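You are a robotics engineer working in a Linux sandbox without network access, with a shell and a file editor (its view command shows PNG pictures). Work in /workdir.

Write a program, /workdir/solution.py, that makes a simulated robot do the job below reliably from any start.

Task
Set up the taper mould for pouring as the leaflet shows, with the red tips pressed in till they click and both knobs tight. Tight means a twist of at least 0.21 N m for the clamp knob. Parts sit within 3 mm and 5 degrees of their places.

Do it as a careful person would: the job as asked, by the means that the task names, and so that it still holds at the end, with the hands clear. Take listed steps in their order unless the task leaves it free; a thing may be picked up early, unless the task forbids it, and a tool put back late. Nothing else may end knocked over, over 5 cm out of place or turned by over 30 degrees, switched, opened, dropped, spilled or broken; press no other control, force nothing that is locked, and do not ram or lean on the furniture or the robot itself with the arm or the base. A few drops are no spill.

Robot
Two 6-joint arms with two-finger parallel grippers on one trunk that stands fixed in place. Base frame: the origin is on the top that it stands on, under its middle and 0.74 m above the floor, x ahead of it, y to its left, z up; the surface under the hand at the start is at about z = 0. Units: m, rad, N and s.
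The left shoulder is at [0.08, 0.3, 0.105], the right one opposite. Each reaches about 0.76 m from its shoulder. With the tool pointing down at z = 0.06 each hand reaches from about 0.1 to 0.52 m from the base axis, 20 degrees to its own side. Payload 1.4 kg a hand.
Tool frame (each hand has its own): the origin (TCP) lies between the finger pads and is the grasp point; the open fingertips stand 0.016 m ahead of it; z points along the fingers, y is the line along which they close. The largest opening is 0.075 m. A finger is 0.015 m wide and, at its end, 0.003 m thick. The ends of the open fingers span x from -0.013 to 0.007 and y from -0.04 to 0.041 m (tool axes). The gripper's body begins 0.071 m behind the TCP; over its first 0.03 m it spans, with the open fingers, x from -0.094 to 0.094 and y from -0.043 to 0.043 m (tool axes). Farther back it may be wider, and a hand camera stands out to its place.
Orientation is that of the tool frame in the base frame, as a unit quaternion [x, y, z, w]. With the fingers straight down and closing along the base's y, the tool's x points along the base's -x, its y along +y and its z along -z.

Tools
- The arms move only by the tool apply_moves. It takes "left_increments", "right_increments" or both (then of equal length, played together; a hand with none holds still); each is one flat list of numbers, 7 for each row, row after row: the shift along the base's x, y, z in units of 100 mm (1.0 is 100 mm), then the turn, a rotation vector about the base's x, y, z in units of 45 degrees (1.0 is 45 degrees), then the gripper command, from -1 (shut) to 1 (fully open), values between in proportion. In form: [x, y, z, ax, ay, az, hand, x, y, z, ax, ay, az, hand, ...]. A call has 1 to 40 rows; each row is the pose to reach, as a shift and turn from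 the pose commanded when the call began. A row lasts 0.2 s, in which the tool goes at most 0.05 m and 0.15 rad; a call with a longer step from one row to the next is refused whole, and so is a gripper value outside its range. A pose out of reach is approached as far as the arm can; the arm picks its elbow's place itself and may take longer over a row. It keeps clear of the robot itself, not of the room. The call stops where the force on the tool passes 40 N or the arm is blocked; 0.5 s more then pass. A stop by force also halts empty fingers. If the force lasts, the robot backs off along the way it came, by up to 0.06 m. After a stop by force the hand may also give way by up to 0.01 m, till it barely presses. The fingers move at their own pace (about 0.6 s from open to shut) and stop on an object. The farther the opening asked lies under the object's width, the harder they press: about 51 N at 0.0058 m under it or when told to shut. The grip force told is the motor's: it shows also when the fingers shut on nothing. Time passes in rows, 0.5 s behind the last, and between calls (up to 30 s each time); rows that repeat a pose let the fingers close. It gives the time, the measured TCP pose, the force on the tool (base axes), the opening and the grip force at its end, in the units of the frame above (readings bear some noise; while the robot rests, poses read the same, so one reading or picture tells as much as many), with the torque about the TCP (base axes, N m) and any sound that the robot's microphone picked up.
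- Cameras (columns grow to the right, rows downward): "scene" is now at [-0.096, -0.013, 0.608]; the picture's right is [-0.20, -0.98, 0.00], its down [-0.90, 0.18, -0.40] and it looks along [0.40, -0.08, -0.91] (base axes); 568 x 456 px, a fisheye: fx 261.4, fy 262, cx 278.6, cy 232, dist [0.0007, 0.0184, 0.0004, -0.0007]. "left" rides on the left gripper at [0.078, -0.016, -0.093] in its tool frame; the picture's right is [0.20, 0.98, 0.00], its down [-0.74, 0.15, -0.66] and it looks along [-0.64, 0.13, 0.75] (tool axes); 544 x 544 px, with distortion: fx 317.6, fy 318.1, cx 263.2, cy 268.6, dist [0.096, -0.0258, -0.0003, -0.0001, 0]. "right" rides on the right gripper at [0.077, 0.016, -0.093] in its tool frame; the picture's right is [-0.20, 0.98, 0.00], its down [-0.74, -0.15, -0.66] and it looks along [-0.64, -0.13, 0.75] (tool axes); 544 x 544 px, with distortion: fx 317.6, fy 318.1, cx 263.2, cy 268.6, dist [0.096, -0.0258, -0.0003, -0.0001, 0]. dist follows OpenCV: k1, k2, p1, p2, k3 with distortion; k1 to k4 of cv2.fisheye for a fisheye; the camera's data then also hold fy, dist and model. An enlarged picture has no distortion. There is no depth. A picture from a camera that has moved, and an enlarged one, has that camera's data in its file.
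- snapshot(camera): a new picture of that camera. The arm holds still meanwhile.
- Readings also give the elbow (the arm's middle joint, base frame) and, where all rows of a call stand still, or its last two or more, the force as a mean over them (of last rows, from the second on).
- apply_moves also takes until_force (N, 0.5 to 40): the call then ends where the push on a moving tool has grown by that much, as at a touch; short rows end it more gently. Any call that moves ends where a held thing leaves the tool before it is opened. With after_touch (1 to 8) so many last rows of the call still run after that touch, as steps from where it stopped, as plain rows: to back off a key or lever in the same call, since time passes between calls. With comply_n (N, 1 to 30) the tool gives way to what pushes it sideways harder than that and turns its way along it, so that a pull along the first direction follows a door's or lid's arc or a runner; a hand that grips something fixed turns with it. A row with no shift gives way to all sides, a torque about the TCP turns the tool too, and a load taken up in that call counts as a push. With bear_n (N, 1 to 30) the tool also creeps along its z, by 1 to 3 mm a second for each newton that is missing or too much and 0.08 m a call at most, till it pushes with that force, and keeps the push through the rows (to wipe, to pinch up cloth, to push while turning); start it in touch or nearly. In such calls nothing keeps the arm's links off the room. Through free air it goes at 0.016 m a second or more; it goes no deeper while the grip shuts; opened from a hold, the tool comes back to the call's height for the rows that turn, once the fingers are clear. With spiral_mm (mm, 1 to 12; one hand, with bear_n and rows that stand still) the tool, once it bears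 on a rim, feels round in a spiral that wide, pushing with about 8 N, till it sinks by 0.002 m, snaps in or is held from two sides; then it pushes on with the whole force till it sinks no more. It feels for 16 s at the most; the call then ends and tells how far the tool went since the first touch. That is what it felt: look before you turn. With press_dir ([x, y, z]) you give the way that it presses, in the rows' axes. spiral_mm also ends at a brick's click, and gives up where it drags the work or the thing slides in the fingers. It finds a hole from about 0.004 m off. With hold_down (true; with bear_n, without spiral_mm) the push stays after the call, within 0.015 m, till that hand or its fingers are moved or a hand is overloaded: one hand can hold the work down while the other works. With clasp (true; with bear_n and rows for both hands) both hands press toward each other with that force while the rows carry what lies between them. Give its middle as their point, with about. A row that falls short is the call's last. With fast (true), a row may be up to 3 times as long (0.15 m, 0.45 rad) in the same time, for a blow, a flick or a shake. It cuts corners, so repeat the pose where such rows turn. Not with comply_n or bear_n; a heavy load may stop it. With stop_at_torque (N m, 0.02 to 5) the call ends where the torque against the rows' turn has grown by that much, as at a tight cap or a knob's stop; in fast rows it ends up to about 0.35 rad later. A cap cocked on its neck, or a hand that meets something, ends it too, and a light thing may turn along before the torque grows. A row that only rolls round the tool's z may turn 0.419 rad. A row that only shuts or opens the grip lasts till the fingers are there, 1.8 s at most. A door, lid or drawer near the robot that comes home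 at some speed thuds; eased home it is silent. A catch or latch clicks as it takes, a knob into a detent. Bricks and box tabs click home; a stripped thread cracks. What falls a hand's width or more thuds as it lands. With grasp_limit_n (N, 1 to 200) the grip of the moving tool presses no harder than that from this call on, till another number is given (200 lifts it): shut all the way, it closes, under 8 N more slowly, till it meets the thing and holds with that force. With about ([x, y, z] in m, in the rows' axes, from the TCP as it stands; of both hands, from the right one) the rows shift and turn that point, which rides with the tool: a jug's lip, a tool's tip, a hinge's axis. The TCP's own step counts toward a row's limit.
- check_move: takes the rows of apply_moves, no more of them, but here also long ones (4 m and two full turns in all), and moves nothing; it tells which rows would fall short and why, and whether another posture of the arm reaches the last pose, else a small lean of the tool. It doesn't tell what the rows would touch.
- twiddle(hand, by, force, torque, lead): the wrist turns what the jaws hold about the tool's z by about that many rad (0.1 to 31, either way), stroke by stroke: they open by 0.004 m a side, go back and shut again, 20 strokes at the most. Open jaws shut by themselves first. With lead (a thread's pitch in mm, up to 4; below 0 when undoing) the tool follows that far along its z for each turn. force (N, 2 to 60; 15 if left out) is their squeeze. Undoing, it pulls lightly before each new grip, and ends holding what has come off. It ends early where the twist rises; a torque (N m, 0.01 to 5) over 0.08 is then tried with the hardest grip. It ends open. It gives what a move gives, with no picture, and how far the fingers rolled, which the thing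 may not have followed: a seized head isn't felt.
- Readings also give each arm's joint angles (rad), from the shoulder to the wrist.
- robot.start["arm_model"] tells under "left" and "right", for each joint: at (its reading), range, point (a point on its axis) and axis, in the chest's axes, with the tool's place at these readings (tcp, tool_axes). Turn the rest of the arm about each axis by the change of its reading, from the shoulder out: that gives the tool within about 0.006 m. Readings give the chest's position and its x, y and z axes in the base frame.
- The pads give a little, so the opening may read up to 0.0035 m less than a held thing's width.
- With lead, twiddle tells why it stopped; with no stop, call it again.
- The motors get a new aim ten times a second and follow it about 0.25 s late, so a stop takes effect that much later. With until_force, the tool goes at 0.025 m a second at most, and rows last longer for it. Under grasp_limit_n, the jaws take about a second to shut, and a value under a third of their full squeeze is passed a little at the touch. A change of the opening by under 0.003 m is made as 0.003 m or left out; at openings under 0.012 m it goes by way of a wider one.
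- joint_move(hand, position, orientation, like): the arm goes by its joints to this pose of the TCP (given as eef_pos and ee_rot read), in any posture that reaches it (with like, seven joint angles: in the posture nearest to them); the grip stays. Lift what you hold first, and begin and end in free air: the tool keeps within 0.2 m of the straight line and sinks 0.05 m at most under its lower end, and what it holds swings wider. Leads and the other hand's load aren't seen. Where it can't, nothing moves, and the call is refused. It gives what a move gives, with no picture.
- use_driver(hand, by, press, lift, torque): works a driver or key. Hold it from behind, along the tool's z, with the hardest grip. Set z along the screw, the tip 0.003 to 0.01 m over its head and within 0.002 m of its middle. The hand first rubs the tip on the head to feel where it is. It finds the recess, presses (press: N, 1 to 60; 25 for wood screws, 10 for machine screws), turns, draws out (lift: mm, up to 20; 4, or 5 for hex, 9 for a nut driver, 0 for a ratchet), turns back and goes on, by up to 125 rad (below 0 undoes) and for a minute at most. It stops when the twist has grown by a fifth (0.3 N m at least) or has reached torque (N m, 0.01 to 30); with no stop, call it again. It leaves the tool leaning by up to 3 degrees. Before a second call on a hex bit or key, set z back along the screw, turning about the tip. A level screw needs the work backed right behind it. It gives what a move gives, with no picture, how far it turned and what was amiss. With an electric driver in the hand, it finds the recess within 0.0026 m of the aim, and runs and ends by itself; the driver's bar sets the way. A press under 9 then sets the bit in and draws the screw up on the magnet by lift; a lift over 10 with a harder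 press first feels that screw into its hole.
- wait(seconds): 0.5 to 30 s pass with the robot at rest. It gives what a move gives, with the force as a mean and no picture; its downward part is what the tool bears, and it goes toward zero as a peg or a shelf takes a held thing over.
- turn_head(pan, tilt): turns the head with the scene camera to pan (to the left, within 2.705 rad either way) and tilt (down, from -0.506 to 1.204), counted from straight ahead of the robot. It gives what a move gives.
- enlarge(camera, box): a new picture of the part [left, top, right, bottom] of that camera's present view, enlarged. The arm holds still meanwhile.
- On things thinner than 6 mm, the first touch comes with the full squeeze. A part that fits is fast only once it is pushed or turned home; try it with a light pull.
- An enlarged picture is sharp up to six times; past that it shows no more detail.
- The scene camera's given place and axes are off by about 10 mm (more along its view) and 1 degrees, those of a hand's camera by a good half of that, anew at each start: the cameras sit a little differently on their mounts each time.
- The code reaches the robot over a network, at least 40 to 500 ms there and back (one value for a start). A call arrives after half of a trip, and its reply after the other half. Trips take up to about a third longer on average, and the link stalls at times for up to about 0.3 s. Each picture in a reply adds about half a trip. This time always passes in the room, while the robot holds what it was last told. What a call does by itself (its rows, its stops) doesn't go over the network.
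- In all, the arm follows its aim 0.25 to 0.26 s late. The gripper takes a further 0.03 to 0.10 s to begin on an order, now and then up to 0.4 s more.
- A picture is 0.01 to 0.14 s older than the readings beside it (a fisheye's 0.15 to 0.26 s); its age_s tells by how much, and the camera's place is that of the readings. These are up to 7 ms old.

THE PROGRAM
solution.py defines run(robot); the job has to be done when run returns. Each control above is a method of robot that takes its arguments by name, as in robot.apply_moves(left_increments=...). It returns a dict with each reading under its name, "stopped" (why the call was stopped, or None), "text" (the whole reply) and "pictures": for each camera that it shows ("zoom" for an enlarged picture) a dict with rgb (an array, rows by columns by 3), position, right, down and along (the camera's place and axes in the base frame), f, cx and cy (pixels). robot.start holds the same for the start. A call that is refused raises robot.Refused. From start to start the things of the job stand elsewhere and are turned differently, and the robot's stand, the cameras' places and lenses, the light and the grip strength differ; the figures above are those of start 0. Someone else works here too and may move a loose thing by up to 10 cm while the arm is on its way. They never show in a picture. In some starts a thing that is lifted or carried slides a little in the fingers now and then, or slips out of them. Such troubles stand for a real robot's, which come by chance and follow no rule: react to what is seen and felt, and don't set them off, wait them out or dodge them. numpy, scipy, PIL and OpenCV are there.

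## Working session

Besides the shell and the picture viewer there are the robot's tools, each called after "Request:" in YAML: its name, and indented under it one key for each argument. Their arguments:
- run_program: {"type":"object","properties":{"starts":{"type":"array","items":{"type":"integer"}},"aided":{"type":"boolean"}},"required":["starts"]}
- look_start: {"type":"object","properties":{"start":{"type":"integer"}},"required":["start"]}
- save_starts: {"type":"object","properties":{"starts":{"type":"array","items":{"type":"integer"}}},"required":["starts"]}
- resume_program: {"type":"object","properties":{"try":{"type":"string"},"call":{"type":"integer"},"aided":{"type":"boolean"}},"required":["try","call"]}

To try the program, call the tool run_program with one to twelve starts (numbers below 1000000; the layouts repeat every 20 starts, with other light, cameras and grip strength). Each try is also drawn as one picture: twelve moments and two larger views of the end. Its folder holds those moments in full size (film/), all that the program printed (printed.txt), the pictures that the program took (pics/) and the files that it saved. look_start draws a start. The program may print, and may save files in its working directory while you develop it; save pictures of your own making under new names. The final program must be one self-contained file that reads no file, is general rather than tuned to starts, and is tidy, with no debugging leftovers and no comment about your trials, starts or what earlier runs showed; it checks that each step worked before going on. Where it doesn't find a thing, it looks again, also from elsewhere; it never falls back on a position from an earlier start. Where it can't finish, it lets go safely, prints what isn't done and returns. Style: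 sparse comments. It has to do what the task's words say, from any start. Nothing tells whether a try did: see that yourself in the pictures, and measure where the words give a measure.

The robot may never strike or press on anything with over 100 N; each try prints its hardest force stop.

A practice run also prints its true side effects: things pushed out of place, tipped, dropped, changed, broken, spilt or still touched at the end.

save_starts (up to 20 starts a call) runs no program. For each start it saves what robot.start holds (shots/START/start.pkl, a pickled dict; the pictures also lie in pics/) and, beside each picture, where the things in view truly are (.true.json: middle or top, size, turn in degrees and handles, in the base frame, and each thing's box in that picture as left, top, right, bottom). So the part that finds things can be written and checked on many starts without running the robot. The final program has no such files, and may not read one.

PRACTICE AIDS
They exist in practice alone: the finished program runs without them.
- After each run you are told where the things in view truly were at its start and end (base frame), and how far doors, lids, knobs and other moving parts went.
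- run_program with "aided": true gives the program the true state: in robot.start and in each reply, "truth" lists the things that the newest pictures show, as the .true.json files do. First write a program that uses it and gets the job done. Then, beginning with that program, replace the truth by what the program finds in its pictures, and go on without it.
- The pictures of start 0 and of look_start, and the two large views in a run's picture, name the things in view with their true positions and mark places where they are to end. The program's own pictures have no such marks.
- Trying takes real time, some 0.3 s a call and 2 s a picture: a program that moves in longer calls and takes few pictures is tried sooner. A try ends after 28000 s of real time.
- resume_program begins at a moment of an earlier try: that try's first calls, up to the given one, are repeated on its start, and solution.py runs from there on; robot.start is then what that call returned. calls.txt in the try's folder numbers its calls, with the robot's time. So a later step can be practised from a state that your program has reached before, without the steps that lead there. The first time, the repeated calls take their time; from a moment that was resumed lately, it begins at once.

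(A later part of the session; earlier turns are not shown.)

```bash
cd /workdir && cat src/3_vision.py src/4_arm.py
```

```text
# ---------------------------------------------------------------- fitting edge models to pictures

class View:
    """An enlarged picture and the camera that took it."""

    def __init__(self, picture, camera):
        self.rgb, self.camera = np.asarray(picture["rgb"]), camera
        self.nominal, self.c = picture["f"], np.array([picture["cx"], picture["cy"]])
        self.size = np.array(self.rgb.shape[1::-1])
        self.soft = cv2.GaussianBlur(self.rgb.astype(np.float32), (0, 0), 0.8)
        small = cv2.pyrDown(self.soft)
        level = cv2.GaussianBlur(small, (0, 0), 2) + 14
        self.slopes = [cv2.Sobel(small, -1, 1 - k, k) / 4 / level for k in (0, 1)]

    @property
    def f(self):
        return self.nominal * (1 + self.camera.lens)

    def pixel(self, P):
        return self.c + self.f * P[..., :2] / np.maximum(P[..., 2:], 0.005)

    def inside(self, uv, border=3):
        return ((uv > border) & (uv < self.size - 1 - border)).all(-1)

    def sample(self, uv, image=None):
        uv = uv.astype(np.float32)
        return cv2.remap(self.soft if image is None else image, uv[..., 0], uv[..., 1], cv2.INTER_LINEAR,
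                         borderMode=cv2.BORDER_REPLICATE)

    def project(self, M, x, edges):
        """Pixels and inward normals of edges, how they shift with x (pose and lens), and pixels per metre."""
        M = M @ step(x)
        P = at(M, edges["point"])
        depth = np.maximum(P[:, 2:], 0.005)
        p, scale = P[:, :2] / depth, self.f * (1 + x[6]) / depth
        along, inward = ((d[:, :2] - p * d[:, 2:]) for d in (edges[k] @ M[:3, :3].T for k in ("along", "inward")))
        normal = unit(along[:, ::-1] * [1, -1])
        normal *= np.where((normal * inward).sum(1) < 0, -1, 1)[:, None]
        g = (np.c_[normal, -(normal * p).sum(1)] * scale) @ M[:3, :3]
        J = np.c_[g, np.cross(edges["point"], g), self.f * (normal * p).sum(1)]
        return self.c + scale * depth * p, normal, J, scale[:, 0]

    def nearest_edges(self, uv, normal, cue, reach):
        """Offset to the likeliest edge along each normal, and its strength."""
        s = np.arange(-2 * reach - 4, 2 * reach + 5) / 2
        line, side = uv[:, None] + s[None, :, None] * normal[:, None], normal[:, None, ::-1] * [1.2, -1.2]
        colour = (self.sample(line) + self.sample(line + side) + self.sample(line - side)) / 3
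        level = ndimage.uniform_filter1d(colour, 21, axis=1, mode="nearest")[:, 4:-4] + 14
        slope, s = (colour[:, 6:-2] - colour[:, 2:-6]) / level, s[5:-5]
        e = np.where(cue[:, None] == ANY, length(slope), np.einsum("nsk,nk->ns", slope, CUES[cue]))
        mid = e[:, 1:-1]
        peak = (mid >= e[:, :-2]) & (mid > e[:, 2:]) & (mid > 0.03)
        n, k = np.arange(len(uv)), (peak * np.minimum(mid, 0.5) * np.exp(-(s / reach) ** 2)).argmax(1)
        a, b, c = e[n, k], e[n, k + 1], e[n, k + 2]
        return s[k] + 0.25 * np.clip((c - a) / np.maximum(2 * b - a - c, 1e-9), -1, 1), b * peak[n, k]

    def responses(self, keys, blur):
        """For each cue and direction, the strongest such edge near each pixel of the halved picture."""
        maps, size = [], 2 * round(blur / 2) + 1
        for cue, k in zip(*np.divmod(keys, 12)):
            slope = self.slopes[0] * math.cos(k * math.pi / 6) + self.slopes[1] * math.sin(k * math.pi / 6)
            e = np.clip(length(slope) * 0.7 if cue == ANY else slope @ CUES[cue], 0.04, 0.3) - 0.04
            maps.append(np.pad(cv2.blur(cv2.dilate(e, np.ones((size, size))), (size, size)), 1))
        return np.array(maps) / 0.26

    def guesses(self, M, C, edges, rng):
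        """A few likely values of x, from a cloud of tries that narrows round by round."""
        edges = edges[rng.permutation(len(edges))[:110]]
        _, normal, J, _ = self.project(M, np.zeros(7), edges)
        L = np.linalg.cholesky(C)
        spread = np.percentile(length(J @ L), 80)
        if spread < 2:
            return [np.zeros(7)]
        turn = np.rint(np.arctan2(normal[:, 1], normal[:, 0]) * 6 / math.pi).astype(int) % 12
        keys, which = np.unique(edges["cue"] * 12 + turn, return_inverse=True)
        Z, blur = 1.3 * rng.normal(size=(2000, 7)), spread / 2
        shape = np.linalg.inv(np.linalg.cholesky((J @ L).T @ (J @ L) / len(J) + blur ** 2 * np.eye(7)))
        while True:
            X = Z @ L.T
            R = M[:3, :3] @ Rotation.from_rotvec(X[:, 3:6]).as_matrix()
            uv = self.pixel(edges["point"] @ R.transpose(0, 2, 1) + at(M, X[:, :3])[:, None])
            maps = self.responses(keys, max(blur, 2))
            u, v = (np.clip(uv[..., k] / 2 + 1.5, 0, maps.shape[2 - k] - 1).astype(int) for k in (0, 1))
            score = maps[which, v, u] @ edges["weight"] / edges["weight"].sum() - 0.003 * (Z * Z).sum(1)
            Z = Z[np.argsort(-score)[:80]]
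            if blur < 2.5:
                break
            Z = np.vstack([Z, np.repeat(Z, 12, 0) + 0.7 * blur * rng.normal(size=(960, 7)) @ shape])
            blur /= 2
        found = [np.zeros(7)]
        for x in Z @ L.T:
            if len(found) < 4 and all(np.abs(J @ (x - other)).max() > 4 for other in found):
                found.append(x)
        return found

    def track(self, M, x, C, edges, reaches):
        """Refines x. Also gives the share of the edges found, and the fit as rows A with A x = z."""
        prior = linalg.block_diag(np.linalg.inv(C), 1.0)
        for reach in reaches:
            uv, normal, J, scale = self.project(M, x, edges)
            blur = np.hypot(0.45, 0.13 * MM * scale)
            reach = round(reach * max(1, np.median(blur)))
            d, strength = self.nearest_edges(uv, normal, edges["cue"], reach)
            trust = edges["weight"] * np.minimum(strength / 0.2, 1) * self.inside(uv)
            J = np.c_[J, 0.7 * blur]
            d, y = d + J[:, :7] @ x, np.r_[x, 0]
            for _ in range(3):
                w = trust / (1 + ((d - J @ y) / (0.4 * reach)) ** 2) ** 2
                w = w / blur ** 2 / (1 + w.sum() / 40)
                y = np.linalg.solve(prior + J.T @ (J * w[:, None]), J.T @ (w * d))
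            x = y[:7]
        hits = (np.abs(d - J @ y) < np.hypot(0.8, 0.4 * MM * scale)) & (strength > 0.06) & self.inside(uv)
        info, pull = J.T @ (J * w[:, None]), J.T @ (w * d)
        share = info[:7, 7] / (info[7, 7] + 1)
        values, vectors = np.linalg.eigh(info[:7, :7] - np.outer(share, info[7, :7]))
        roots = np.sqrt(np.maximum(values, 1e-6))
        return (x, np.average(hits, weights=edges["weight"]), roots[:, None] * vectors.T,
                vectors.T @ (pull[:7] - share * pull[7]) / roots)


# ---------------------------------------------------------------- what is known, and how well

def spread(shift, turn, lift=None, tilt=None):
    """Standard deviations of a pose, from mm and degrees; lift and tilt default to shift and turn."""
    lift, tilt = shift if lift is None else lift, turn if tilt is None else tilt
    return np.array([shift * MM, shift * MM, lift * MM, tilt * DEG, tilt * DEG, turn * DEG])


class Belief:
    """One Gaussian over the errors of all arms, cameras and parts."""

    def __init__(self):
        self.P, self.owners = np.zeros((0, 0)), []

    def add(self, owner, sd):
        n = len(self.P)
        self.P = linalg.block_diag(self.P, np.diag(np.square(sd)))
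        self.owners.append(owner)
        return np.arange(n, len(self.P))

    def fade(self, slots, keep, C):
        self.P[slots] *= keep
        self.P[:, slots] *= keep
        self.P[np.ix_(slots, slots)] += C

    def surprise(self, H, miss, R):
        return miss @ np.linalg.solve(H @ self.P @ H.T + R, miss)

    def update(self, measure, R):
        """Iterated Kalman step; measure() gives the Jacobian and the miss for the present state."""
        total = np.zeros(len(self.P))
        for _ in range(3):
            H, miss = measure()
            gain = np.linalg.solve(H @ self.P @ H.T + R, H @ self.P).T
            dx = gain @ (miss + H @ total) - total
            total += dx
            for owner in self.owners:
                owner.nudge(dx[owner.slots])
        P = self.P - gain @ (H @ self.P)
        self.P = (P + P.T) / 2


class Frame:
    """Something rigid whose pose T in its parent's frame is uncertain."""

    def __init__(self, belief, T, sd, parent=None):
        self.belief, self.T, self.parent = belief, T, parent
        self.slots = belief.add(self, sd)

    def world(self):
        return self.parent.world() @ self.T if self.parent else self.T

    def motion(self):
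        """How the errors move it, as a twist in the base frame."""
        J = self.parent.motion() if self.parent else np.zeros((6, len(self.belief.P)))
        J[:, self.slots[:6]] += adjoint(self.world())
        return J

    def against(self, other):
        """How the errors move it against another frame, in its own axes."""
        return adjoint(inv(self.world())) @ (self.motion() - (other.motion() if other else 0))

    def nudge(self, dx):
        self.T = self.T @ step(dx)

    def loosen(self, sd, axes=None):
        """Adds doubt, along its own axes or those of a pose in its own frame."""
        A = np.diag(sd) if axes is None else adjoint(axes) * sd
        self.belief.fade(self.slots[:6], 1, A @ A.T)

    def attach(self, parent):
        T, F = self.world(), np.eye(len(self.belief.P))
        F[self.slots] = self.against(parent)
        self.belief.P = F @ self.belief.P @ F.T
        self.parent, self.T = parent, inv(parent.world()) @ T if parent else T

    def constrain(self, residual, sd):
        """Takes in that residual(T) is about zero."""
        def measure():
            H, miss = np.zeros((len(sd), len(self.belief.P))), -residual(self.T)
            H[:, self.slots] = np.transpose([residual(self.T @ step(1e-6 * e)) + miss for e in np.eye(6)]) / 1e-6
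            return H, miss

        self.belief.update(measure, np.diag(np.square(sd)))


class Body(Frame):
    def __init__(self, belief, kind):
        super().__init__(belief, pose(), np.zeros(6))
        self.kind, self.known, self.seated = kind, False, False

    def put(self, T, sd, parent=None):
        self.T, self.parent, self.known = T, parent, True
        self.belief.fade(self.slots, 0, np.diag(np.square(sd)))

    def middle(self):
        return at(self.world(), (self.kind.low + self.kind.high) / 2)

    def corners(self):
        return at(self.world(), list(itertools.product(*zip(self.kind.low, self.kind.high))))


def camera_pose(picture):
    u, _, vt = np.linalg.svd(np.array([picture[k] for k in ("right", "down", "along")], float).T)
    return pose(picture["position"], u @ vt)


class Camera(Frame):
    def __init__(self, belief, name, picture, arm=None):
        T = inv(arm.sent) @ camera_pose(picture) if arm else camera_pose(picture)
        super().__init__(belief, T, np.r_[spread(5, 0.6, 9) if arm else spread(9, 1, 15), 0.004], arm)
        self.name, self.lens, self.size = name, 0.0, np.array(np.shape(picture["rgb"])[1::-1])
        self.f, self.c, self.k = picture["f"], np.array([picture["cx"], picture["cy"]]), picture["dist"][:2]
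        self.fisheye = picture.get("model") == "fisheye"

    def nudge(self, dx):
        super().nudge(dx)
        self.lens += dx[6]

    def pixel(self, points, T=None):
        """Where points lie in the plain, distorted picture."""
        P = at(inv(self.world() if T is None else T), points)
        a = np.minimum(np.arctan2(length(P[..., :2]), P[..., 2]), 1.3 if self.fisheye else 0.95)
        r = a if self.fisheye else np.tan(a)
        return self.c + self.f * unit(P[..., :2]) * (r * (1 + self.k[0] * r ** 2 + self.k[1] * r ** 4))[..., None]

    def box(self, points, border):
        """The square of the plain picture that takes in the points."""
        uv = np.clip(self.pixel(points), 0, self.size)
        side = np.clip(np.ptp(uv, axis=0).max() + 2 * border, self.size[0] / (6 if self.fisheye else 3), self.size.min())
        corner = np.clip((uv.min(0) + uv.max(0) - side) / 2, 0, self.size - side)
        return [int(v) for v in (*corner, *(corner + side))]


# ---------------------------------------------------------------- the arms

STIFFNESS = np.array([80, 80, 80, 10, 10, 10.0])
FRICTION = np.array([0.3, 0.45, 0.5, 0.33, 0.42, 0.4]) * DEG
FLEX = np.array([0, 0.06, 0.04, 0.4, 0.4, 0.2]) * DEG
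PLAY = 0.06 * DEG
SLACK = 0.08 * DEG
PAD, FINGERTIP = np.array([[-5, 0, 6], [-1, 0, 16]]) * MM


class Trouble(Exception):
    """A step that did not work."""


def between(A, B, shift, turn=0.1):
    """Evenly spaced poses after A, up to B."""
    d, w = B[:3, 3] - A[:3, 3], rotvec(B[:3, :3] @ A[:3, :3].T)
    n = int(max(length(d) / shift, length(w) / turn)) + 1
    return [pose(A[:3, 3] + d * k / n, rot(w * k / n) @ A[:3, :3]) for k in range(1, n + 1)]


def raised(hand, q, height):
    """The posture with the tool that much higher, leaning outward as far as its reach demands."""
    T, _, axes = chain(hand, q)
    T = shifted(T, height * UP)
    for lean in np.arange(0, 1.5, 0.05):
        higher = ik(hand, turned(T, -lean * axes[1], T[:3, 3]), 0.04)
        if higher is not None:
            return higher
    return q


class Arm:
    """One arm. Postures are true joint angles; its orders allow for offsets, friction and load."""

    def __init__(self, robot, belief, hand):
        self.robot, self.belief, self.hand = robot, belief, hand
        self.errors = np.stack([np.zeros(6), FLEX, np.zeros(6)])
        self.slots = belief.add(self, np.r_[1.1, 1.1, 1.1, 1.1, 1.3, 2, 0, 0.05, 0.08, 0.3, 0.4, 0.1, [0.08] * 6] * DEG)
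        self.lag = np.stack([np.zeros(6), FRICTION], 1)
        self.lag_doubt = np.tile(np.diag([0.2 * DEG, 0.12 * DEG]) ** 2, (6, 1, 1))
        self.way, self.q, self.opening = np.zeros(6), None, WIDEST
        self.held, self.calibrated = None, False
        self.read(robot.start)
        self.sent = self.tcp
        self.camera = Camera(belief, hand, robot.start["pictures"][hand], self)

    def read(self, reply):
        self.reply, self.gap = reply, reply[self.hand + "_finger_gap"]
        self.tcp = pose(reply[self.hand + "_eef_pos"], Rotation.from_quat(reply[self.hand + "_ee_rot"]).as_matrix())
        q = np.array(reply[self.hand + "_joint angles"])[[0, 1, 3, 4, 5, 6]]
        finer = ik(self.hand, self.tcp)
        if finer is not None and np.abs(finer - q).max() < DEG:
            q = (q + 2 * finer) / 3
        keep = 1.0 if self.q is None else math.exp(-np.abs(q - self.q).max() / 0.6)
        self.errors[2] *= keep
        self.belief.fade(self.slots[12:], keep, np.eye(6) * ((1 - keep ** 2) * SLACK ** 2 + (0.03 * DEG) ** 2))
        self.q, self.weight = q, own_weight(self.hand, q)

    def nudge(self, dx):
        self.errors = self.errors + dx.reshape(3, 6)

    def error(self, weight):
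        return self.errors[0] + self.errors[1] * weight + self.errors[2] - PLAY * self.way

    def posture(self):
        return self.q + self.error(self.weight)

    def world(self):
        return fk(self.hand, self.posture())

    def motion(self):
        _, points, axes = chain(self.hand, self.posture())
        twists, J = np.c_[np.cross(points, axes), axes].T, np.zeros((6, len(self.belief.P)))
        J[:, self.slots] = np.hstack([twists, twists * self.weight, twists])
        return J

    def balls(self):
        return arm_balls(self.hand, self.posture(), self.gap)

    def sag(self, q):
        """What the held part's weight takes from each joint."""
        if not self.held:
            return np.zeros(6)
        return torques(self.hand, q, self.held.kind.weight * UP, self.held.T[:3, 3]) / STIFFNESS

    def send(self, poses, **options):
        """Plays the poses as rows; tells whether they all ran."""
        poses = [T for A, B in zip([self.sent] + poses, poses) for T in between(A, B, 0.049, 0.147)]
        for k in range(0, len(poses), 40):
            rows = [np.r_[10 * (T[:3, 3] - self.sent[:3, 3]), rotvec(T[:3, :3] @ self.sent[:3, :3].T) * 4 / math.pi,
                          2 * self.opening / WIDEST - 1] for T in poses[k:k + 40]]
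            self.read(self.robot.apply_moves(**{self.hand + "_increments": np.ravel(rows).tolist()}, **options))
            self.sent = poses[k:k + 40][-1]
            if self.reply["stopped"]:
                note("STOPPED", self.hand, self.reply["stopped"])  # dev
                self.sent, self.way = self.tcp, np.zeros(6)
                return False
        return True

    def follow(self, postures, free=True):
        """Goes through the postures, a row for each. In free air it learns how the joints lag."""
        orders, before = [], self.q
        last = self.posture()
        for q in postures:
            self.way = np.clip(self.way + (q - last) / (0.12 * DEG), -1, 1)
            orders.append(q - self.error(own_weight(self.hand, q)) + self.sag(q) + self.lag[:, 0]
                          + self.way * self.lag[:, 1])
            last = q
        if not self.send(list(fk(self.hand, np.array(orders)))):
            return False
        if free:
            self.learn_lag(orders[-1] - self.q - self.sag(self.q), np.abs(self.q - before))
        return True

    def learn_lag(self, lag, moved):
        far = min(moved.max() / 0.5, 1)
        self.lag[:, 0] *= 1 - 0.4 * far
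        self.lag_doubt += np.diag([(0.03 + 0.12 * far) * DEG, 0.01 * DEG]) ** 2
        for j in np.flatnonzero((moved > 0.2 * DEG) & (np.abs(self.way) > 0.9)):
            h, P = np.array([1, self.way[j]]), self.lag_doubt[j]
            gain = P @ h / (h @ P @ h + (0.15 * DEG) ** 2)
            self.lag[j] += gain * np.clip(lag[j] - h @ self.lag[j], -DEG, DEG)
            self.lag_doubt[j] -= np.outer(gain, h @ P)

    def reach(self, T):
        q = ik(self.hand, T)
        if q is None:
            raise Trouble("a pose is out of reach")
        return q

    def line(self, *goals, pace=0.012, free=True):
        """Straight moves of the tool through the poses."""
        poses = [T for A, B in zip((self.world(),) + goals, goals) for T in between(A, B, pace)]
        return self.follow([self.reach(T) for T in poses], free)

    def open_to(self, opening):
        self.opening = min(opening, WIDEST)
        return self.send([self.sent])

    def grip(self, force):
        self.opening = 0.0
        return self.send([self.sent] * 2, grasp_limit_n=force)

    def push(self, force, point):
        """Builds up a force at a point of the tool, by orders that lie as far off as the joints yield."""
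        q = self.q + self.sag(self.q) + self.lag[:, 0]
        self.way = np.zeros(6)
        give = torques(self.hand, self.q, force, point) / STIFFNESS
        return self.send([fk(self.hand, q + give * share) for share in (0.7, 0.8, 0.9, 1, 1, 1)])

    def relax(self):
        self.way = np.zeros(6)
        return self.send(between(self.sent, fk(self.hand, self.q + self.sag(self.q) + self.lag[:, 0]), 0.025))
```

```bash
cd /workdir && cat src/5_room.py src/6_find.py
```

```text
# ---------------------------------------------------------------- the room: what is where, and ways through it

CLEAR = 0.025
FLOOR = np.diag(np.r_[spread(0.12, 0.08), 1e-4] ** 2)


class Room:
    def __init__(self, robot):
        self.robot, self.rng, self.belief = robot, np.random.default_rng(0), Belief()
        self.arms = [Arm(robot, self.belief, hand) for hand in SIDE]
        self.scene = Camera(self.belief, "scene", robot.start["pictures"]["scene"])
        self.head = camera_pose(robot.start["pictures"]["scene"])
        self.stand, self.walls = robot_shape(), Shape()
        self.parts = {kind: [Body(self.belief, kind) for _ in range(kind.count)] for kind in (BASE, RACK, BLOCK) + ORDER}
        self.base = self.parts[BASE][0]

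    def bodies(self):
        return [body for group in self.parts.values() for body in group if body.known]

    def family(self, body):
        return [body] + [kin for child in self.bodies() if child.parent is body for kin in self.family(child)]

    # -------- looking

    def turn_head(self, pan, tilt):
        self.robot.turn_head(pan=pan, tilt=tilt)
        head = camera_pose(self.robot.snapshot(camera="scene")["pictures"]["scene"])
        self.scene.T, self.head = head @ inv(self.head) @ self.scene.T, head
        self.scene.loosen(spread(3, 0.4))

    def look(self, camera, points, border=12):
        box = camera.box(np.reshape(points, (-1, 3)), border)
        return View(self.robot.enlarge(camera=camera.name, box=box)["pictures"]["zoom"], camera)

    def behind_arms(self, P, camera):
        eye, hidden = camera.world()[:3, 3], np.zeros(len(P), bool)
        rays, far = unit(P - eye), length(P - eye)
        for arm in self.arms:
            centres = arm.balls() - eye
            radii = RADII + (1 * MM if camera is arm.camera else 4 * MM if arm.calibrated else 12 * MM)
            centres, radii = (a[length(centres) > radii + 0.025] for a in (centres, radii))
            along = rays @ centres.T
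            hidden |= (((centres ** 2).sum(1) - along ** 2 < radii ** 2) & (along > 0) & (along < far[:, None])).any(1)
        return hidden

    def visible(self, view, body, x):
        """The edges of a body and what it carries that the view shows, were the body moved by x."""
        T, camera, family = body.world(), view.camera.world(), self.family(body)
        eye = at(inv(T @ step(x)), camera[:3, 3])
        places, edges = [inv(T) @ kin.world() for kin in family], []
        for kin, place in zip(family, places):
            own = kin.kind.shape.outline(at(inv(place), eye))
            own["point"] = at(place, own["point"])
            own["along"], own["inward"] = own["along"] @ place[:3, :3].T, own["inward"] @ place[:3, :3].T
            edges.append(own)
        edges = np.concatenate(edges)
        for kin, place in zip(family, places):
            edges = edges[~kin.kind.shape.hides(at(inv(place), edges["point"]), at(inv(place), eye), -0.6 * MM)]
        whole, P = len(edges), at(T @ step(x), edges["point"])
        seen = view.inside(view.pixel(at(inv(camera), P))) & ~self.behind_arms(P, view.camera)
        for other in self.bodies():
            if other not in family:
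                back = inv(other.world())
                seen[seen] = ~other.kind.shape.hides(at(back, P[seen]), at(back, camera[:3, 3]), 0.5 * MM)
        return edges[seen], seen.sum() / max(whole, 1)

    def see(self, view, body, least=0.45, doubt=None):
        """Fits a body to a view and takes that in. False where it isn't there, None where it is hidden.

        With doubt, the body may have moved by about that much since it was last seen.
        """
        camera, lens = view.camera, np.eye(len(self.belief.P))[view.camera.slots[6]]
        M, H = inv(camera.world()) @ body.world(), np.vstack([body.against(camera), lens])
        loose = np.diag(np.r_[np.zeros(6) if doubt is None else doubt, 0] ** 2)
        C = H @ self.belief.P @ H.T + FLOOR + loose
        edges, shown = self.visible(view, body, np.zeros(6))
        if len(edges) < 14 or shown < 0.12:
            return None
        fits = [view.track(M, x, C, edges, (5, 3, 2)) for x in view.guesses(M, C, edges, self.rng)]
        x = max(fits, key=lambda fit: fit[1] - 0.004 * fit[0] @ np.linalg.solve(C, fit[0]))[0]
        edges, shown = self.visible(view, body, x)
        if len(edges) < 14 or shown < 0.12:
            return None
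        x, share, A, z = view.track(M, x, C, edges, (3, 2, 2))
        R = np.eye(7) + A @ FLOOR @ A.T
        surprise = self.belief.surprise(A @ H, z, R + A @ loose @ A.T)
        trace(view, body, M, x, edges, shown, share, surprise)  # dev
        if share < least or surprise > 45:
            return False
        fitted, zoom = M @ step(x), camera.lens + x[6]

        def measure():
            off = np.r_[unstep(inv(fitted) @ inv(camera.world()) @ body.world()), camera.lens - zoom]
            return A @ np.vstack([body.against(camera), lens]), z - A @ (x + off)

        body.loosen(np.sqrt(loose.diagonal()[:6]))
        self.belief.update(measure, R)
        return True

    # -------- moving

    def clearance(self, arm, postures, gap, gripped=None):
        """For each posture and each ball of arm and load, how far it keeps from everything beyond its margin."""
        P, size = arm_balls(arm.hand, postures, gap), RADII + MARGINS + (0 if arm.calibrated else 12 * MM)
        hand, links = slice(0, len(RADII) - len(LINKS)), np.arange(len(RADII) - len(LINKS), len(RADII))
        if arm.held and not gripped:
            T = fk(arm.hand, postures) @ arm.held.T
            P = np.concatenate([P, arm.held.kind.skin @ T[:, :3, :3].transpose(0, 2, 1) + T[:, None, :3, 3]], 1)
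            size = np.r_[size, np.zeros(len(arm.held.kind.skin))]
        d = P[..., 2].copy()
        solids = [(pose(), self.stand, links[:3]), (pose(), self.walls, [])]
        solids += [(b.world(), b.kind.shape, FINGERS if b is gripped else []) for b in self.bodies() if b is not arm.held]
        for T, shape, exempt in solids:
            if shape.solids:
                low, high = shape.bounds()
                near = length(P - at(T, (low + high) / 2)) < length(high - low) / 2 + size + CLEAR
                near[:, exempt] = False
                d[near] = np.minimum(d[near], shape.distance(at(inv(T), P[near])))
        other = self.arms[1 - self.arms.index(arm)].balls()
        for k in [*range(0, 9, 2), *range(len(HAND), len(RADII))]:
            if length(P[:, 0] - other[k]).min() < 0.35:
                d = np.minimum(d, length(P - other[k]) - RADII[k])
        for k in links[:8]:
            d[:, hand] = np.minimum(d[:, hand], length(P[:, hand] - P[:, k, None]) - RADII[k])
        return d - size

    def rate(self, arm, routes):
        """For each route of postures: its cost, closely spaced postures, and the rows needed up to each."""
        paths = []
        for route in routes:
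            route = np.array(route)
            sweep = length(np.diff(arm_balls(arm.hand, route, 0.0), axis=0)).max(1)
            marks = np.r_[0, np.cumsum(sweep + 0.05 * length(np.diff(route, axis=0)) + 1e-6)]
            s = np.linspace(0, 1, 8 + int(marks[-1] / 0.022))
            s = marks[-1] * (s - 0.1 * np.sin(2 * math.pi * s))
            paths.append(np.stack([np.interp(s, marks, angles) for angles in route.T], 1))
        room = self.clearance(arm, np.concatenate(paths), max(arm.gap, arm.opening)).min(1)
        rated = []
        for path, c in zip(paths, np.split(room, np.cumsum([len(p) for p in paths]))):
            T = fk(arm.hand, path)
            shift = length(np.diff(T[:, :3, 3], axis=0))
            turn = length(np.diff(T[:, :3, :3], axis=0).reshape(-1, 9)) / math.sqrt(2)
            sweep, tight = np.maximum(shift, 0.15 * turn), np.minimum(c[1:], c[:-1])
            rows = np.max([shift / 0.043, turn / 0.128, sweep / (0.008 + 1.4 * np.maximum(tight, 0))], 0)
            hit = max(min(c[0], c[-1], 2 * MM) - c.min(), 0)
            cost = rows.sum() + 300 * sweep @ (1 - ramp(tight, 0, CLEAR)) ** 2 + 2e4 * hit
            rated.append((cost, hit, path, np.r_[0, np.cumsum(rows)]))
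        return rated

    def travel(self, arm, goal):
        """Moves to a posture round whatever is in the way, the slower the closer it comes."""
        start = arm.posture()
        ups = [[raised(arm.hand, q, h) if h else q for h in (0, 0.035, 0.08, 0.16)] for q in (start, goal)]
        routes = [[start, a, (a + b) / 2, b, goal] for a in ups[0] for b in ups[1]]
        best = None
        for attempt in range(10):
            for route, rating in zip(routes, self.rate(arm, routes)):
                if best is None or rating[0] < best[0][0]:
                    best = rating, route
            (cost, hit, path, rows), route = best
            if hit == 0 and (cost < rows[-1] + 14 or attempt > 2):
                break
            noise = self.rng.normal(size=(20, 3, 6)) * self.rng.choice([0.05, 0.15, 0.4], (20, 1, 1))
            noise[:, 1, 1] -= np.abs(noise[:, 1, 0])
            routes = [[start, *np.clip(route[1:4] + n * [[0.4], [1], [0.4]], LOW + 0.05, HIGH - 0.05), goal] for n in noise]
        note("travel", arm.hand, "tries", attempt, "cost %.0f rows %.0f hit %.1f" % (cost, rows[-1], hit / MM))  # dev
        if hit > 2 * MM:
            raise Trouble("there is no free way")
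        ticks = np.linspace(0, rows[-1], int(rows[-1]) + 2)
        ticks = np.r_[ticks[1:-1], ticks[-1] - 0.3 * ticks[1], ticks[-1]]
        if not arm.follow(np.stack([np.interp(ticks, rows, angles) for angles in path.T], 1)):
            raise Trouble("the arm was stopped")

    def park(self, arm, swing=0.0):
        goal = np.r_[swing, PARK[1:]]
        if np.abs(arm.posture() - goal).max() > 0.1:
            self.travel(arm, goal)

    def viewpoints(self, arm, target, distances=(0.22, 0.28)):
        """Postures in free air from which the hand's camera looks at a point."""
        postures = []
        for heading, lean, far in itertools.product(np.arange(24) * math.pi / 12, (-0.55, -0.3, 0, 0.25), distances):
            camera = aim((0, 0, 0), heading, lean) @ arm.camera.T
            q = ik(arm.hand, backed(pose(target, camera[:3, :3]), far) @ inv(arm.camera.T), 0.12)
            postures += [] if q is None else [q]
        postures = np.reshape(postures, (-1, 6))
        return postures[self.clearance(arm, postures, WIDEST).min(1) > 0.015] if len(postures) else postures


# ---------------------------------------------------------------- finding things on the table

CELL = 0.003
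GRID = np.stack(np.meshgrid(np.arange(-0.15, 0.84, CELL), np.arange(-0.9, 1.05, CELL), indexing="ij"), -1)
CELLS = np.pad(GRID.reshape(-1, 2), ((0, 0), (0, 1)))


def colours(view):
    """How much each pixel looks like each of the colours in the job."""
    r, g, b = np.log(view.soft + 8).transpose(2, 0, 1)
    wood = ramp(r - b, 0.4, 0.55) * ramp(r - g, 0.1, 0.18) * ramp(r - g, 0.62, 0.52) * ramp(g - b, 1.1, 0.95)
    light = g - (np.percentile(g[wood > 0.5], 60) if wood.mean() > 0.03 else np.median(g))
    grey = ramp(r - b, 0.6, 0.4)
    return {"wood": wood * ramp(light, -0.9, -0.6),
            "red": ramp(r - g, 0.75, 1.1),
            "teal": ramp(g - r, 0.0, 0.15) * ramp(b - r, -0.1, 0.05) * ramp(light, 0.3, 0.0),
            "gold": ramp(g - b, 0.9, 1.25) * ramp(r - g, 0.65, 0.5),
            "brown": ramp(r - g, 0.25, 0.42) * ramp(r - g, 1.0, 0.8) * ramp(light, -0.35, -0.7),
            "black": grey * ramp(light, -0.25, -0.55),
            "pale": grey * ramp(light, -0.6, -0.2),
            "white": grey * ramp(light, 0.1, 0.4)}


# The patch by which a kind is spotted: colour, height over its foot, half length and half width (mm).
PATCHES = {BASE: ("teal", 10, 170, 40), TIP: ("red", 14, 14, 14), BRACE: ("brown", 7, 165, 22),
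           TUBE: ("black", 100, 8, 8), TROUGH: ("pale", 14, 165, 26), KNOB: ("black", 19, 15, 15),
           BRIDGE: ("gold", 10, 114, 8), PIN: ("white", 146, 7, 7)}
HOLDERS = {RACK: (TUBE, 0.048), BLOCK: (PIN, 0.045)}


class Survey:
    """Views of the table, laid out as maps from above."""

    def __init__(self, room, views):
        self.room, self.views = room, []
        for view in views:
            T, coarse = view.camera.world(), np.mgrid[0:view.size[1]:6, 0:view.size[0]:6][::-1].transpose(1, 2, 0)
            rays = np.c_[(coarse.reshape(-1, 2) - view.c) / view.f, np.ones(coarse.size // 2)]
            hidden = room.behind_arms(at(T, unit(rays)), view.camera).reshape(coarse.shape[:2])
            free = cv2.resize(1 - hidden.astype(np.float32), tuple(int(n) for n in view.size))
            self.views.append((view, inv(T), colours(view), free))

    def map(self, colour, height):
        total, weight = np.zeros(GRID.shape[:2], np.float32), 1e-3
        for view, back, maps, free in self.views:
            uv = view.pixel(at(back, CELLS + height * UP).reshape(*GRID.shape[:2], 3))
            seen = view.inside(uv) * view.sample(uv, free)
            total, weight = total + seen * view.sample(uv, cv2.blur(maps[colour], (3, 3))), weight + seen
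        return total / weight

    def spots(self, kind, offsets=(0.0,), count=4):
        """The likeliest poses of a part, or of a row of them."""
        colour, height, long, wide = PATCHES[kind]
        image = self.map(colour, kind.stand + height * MM)
        n = int((long + 30 + np.abs(offsets).max() / MM) * MM / CELL)
        x, y = np.mgrid[-n:n + 1, -n:n + 1] * CELL / MM
        scores, period = [], 2 * math.pi if abs(sum(offsets)) > MM else math.pi
        yaws = np.arange(0, period, 3 * DEG) if kind.long or np.any(offsets) else [0.0]
        for yaw in yaws:
            u, v = x * math.cos(yaw) + y * math.sin(yaw), y * math.cos(yaw) - x * math.sin(yaw)
            d = np.min([np.maximum(abs(u - o / MM) - long, abs(v) - wide) if kind.long else np.hypot(u - o / MM, v) - wide
                        for o in offsets], 0)
            inner, band = ramp(d, 2, -1), (d > 7) & (d < 19)
            scores.append(cv2.filter2D(image, -1, inner / inner.sum() - band / band.sum()))
        best, which, found = np.max(scores, 0), np.argmax(scores, 0), []
        best[self.room.walls.distance(CELLS).reshape(best.shape) < 0.012] = 0
        for _ in range(count):
            cell = np.unravel_index(best.argmax(), best.shape)
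            if best[cell] > 0.2:
                found.append(flat(*GRID[cell], kind.stand, yaws[which[cell]]))
                note("spot", kind.name, GRID[cell].round(3), round(yaws[which[cell]] / DEG), round(best[cell], 2)) if OPT.get("spots") else 0  # dev
            P = at(inv(flat(*GRID[cell], 0, yaws[which[cell]])), CELLS)[:, :2]
            best[(length(P / [0.03 + 0.7 * long * MM, 0.036]) < 1).reshape(best.shape)] = 0
        return found

    def add_walls(self):
        """The walls that bound the table, and the top beside it with what lies there."""
        wood = cv2.morphologyEx((self.map("wood", 0) > 0.5).astype(np.uint8), cv2.MORPH_OPEN, np.ones((9, 9))) > 0
        wood &= GRID[..., 0] > 0.05
        if not wood.any():
            raise Trouble("the table is not seen")
        (_, right), (back, left) = np.percentile(GRID[wood], (0.1, 99.9), axis=0) / MM
        self.room.walls.box(back, 1500, -1500, 1500, 0, 1500).box(-500, 1500, max(left, 395), 1500, 0, 1500)
        self.room.walls.box(170, back, -1500, right - 20, 0, 70).box(-500, back, -1500, right, -10, 0)
        note("walls", back, left, right)  # dev

    def add_leaflet(self):
        """Whatever large and pale stands on the table."""
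        room, eye = self.room, self.room.scene.world()[:3, 3]
        pale = (self.map("pale", 0).ravel() > 0.5) & (room.walls.distance(CELLS) > 0.02) & (CELLS[:, 0] > 0.25)
        for body in room.bodies():
            back = inv(body.world())
            pale[pale] = ~body.kind.shape.hides(at(back, CELLS[pale]), at(back, eye), 5 * MM)
        pale = cv2.erode(pale.reshape(GRID.shape[:2]).astype(np.uint8), np.ones((3, 3)))
        count, labels, stats, _ = cv2.connectedComponentsWithStats(pale)
        for k in range(1, count):
            if stats[k, cv2.CC_STAT_AREA] > 0.015 / CELL ** 2:
                P = GRID[labels == k] / MM
                front = np.percentile(P[:, 0], 2)
                foot = P[P[:, 0] < front + 30, 1]
                for z in range(0, 300, 50):
                    room.walls.box(front - 6 + 0.15 * z, front + 200, foot.min() - 8, foot.max() + 8, z, z + 50)
                note("leaflet", front, foot.min(), foot.max())  # dev


class Finder:
    def __init__(self, room):
        self.room = room

    def scan(self):
        square = np.array([(-1, -1, 0), (-1, 1, 0), (1, -1, 0), (1, 1, 0)]) * 0.21
        centres = itertools.product((0.1, 0.43), (-0.52, -0.16, 0.2, 0.6), (0,))
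        return Survey(self.room, [self.room.look(self.room.scene, square + c, 0) for c in centres])

    def taken(self, body, T):
        middle = at(T, [(body.kind.low + body.kind.high) / 2])
        others = [other for other in self.room.bodies() if other not in self.room.family(body)]
        return self.room.stand.distance(middle)[0] < 0.012 or any(
            other.kind.shape.distance(at(inv(other.world()), middle))[0] < 4 * MM for other in others)

    def try_spot(self, body, T, camera):
        """Looks closely at a spot, and keeps the body there if it fits."""
        room, was = self.room, body.T
        if self.taken(body, T):
            return False
        body.put(T, spread(14, 2.5 if body.kind.long else 14 if body.kind.period else 0.1, 0.1, 0.1))
        view = room.look(camera, [kin.corners() for kin in room.family(body)])
        body.known = bool(room.see(view, body, 0.55)) and not self.taken(body, body.T)
        if not body.known:
            body.T = was
        return body.known

    def find(self, survey, kind, camera):
        room, missing = self.room, [body for body in self.room.parts[kind] if not body.known]
        if missing and kind in HOLDERS:
            member, pitch = HOLDERS[kind]
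            for k, child in enumerate(room.parts[member]):
                child.put(flat((k - 2) * pitch, 0, member.stand), spread(0.3, 0.1, 0.1, 0.8), missing[0])
            spots = survey.spots(member, [child.T[0, 3] for child in room.parts[member]])
            found = any(self.try_spot(missing[0], shifted(T, -member.stand * UP), camera) for T in spots)
            for child in room.parts[member]:
                child.known = found
        elif missing:
            for T in survey.spots(kind, count=9 + kind.count):
                if missing and self.try_spot(missing[0], T, camera):
                    missing.pop(0)

    def find_all(self, survey, camera):
        for kind in (BASE, BLOCK, RACK, TROUGH, BRACE, BRIDGE, TIP, KNOB):
            self.find(survey, kind, camera)

    def missing(self):
        return [body for group in self.room.parts.values() for body in group if not body.known]

    def search(self):
        """Looks for whatever is missing, moving the arms out of the view."""
        room = self.room
        for swing in (0.0, 0.7, -0.7):
            for arm in room.arms:
                room.park(arm, swing)
            survey = self.scan()
            first = not room.walls.solids
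            if first:
                survey.add_walls()
            self.find_all(survey, room.scene)
            if first:
                survey.add_leaflet()
            if not self.missing():
                return
```

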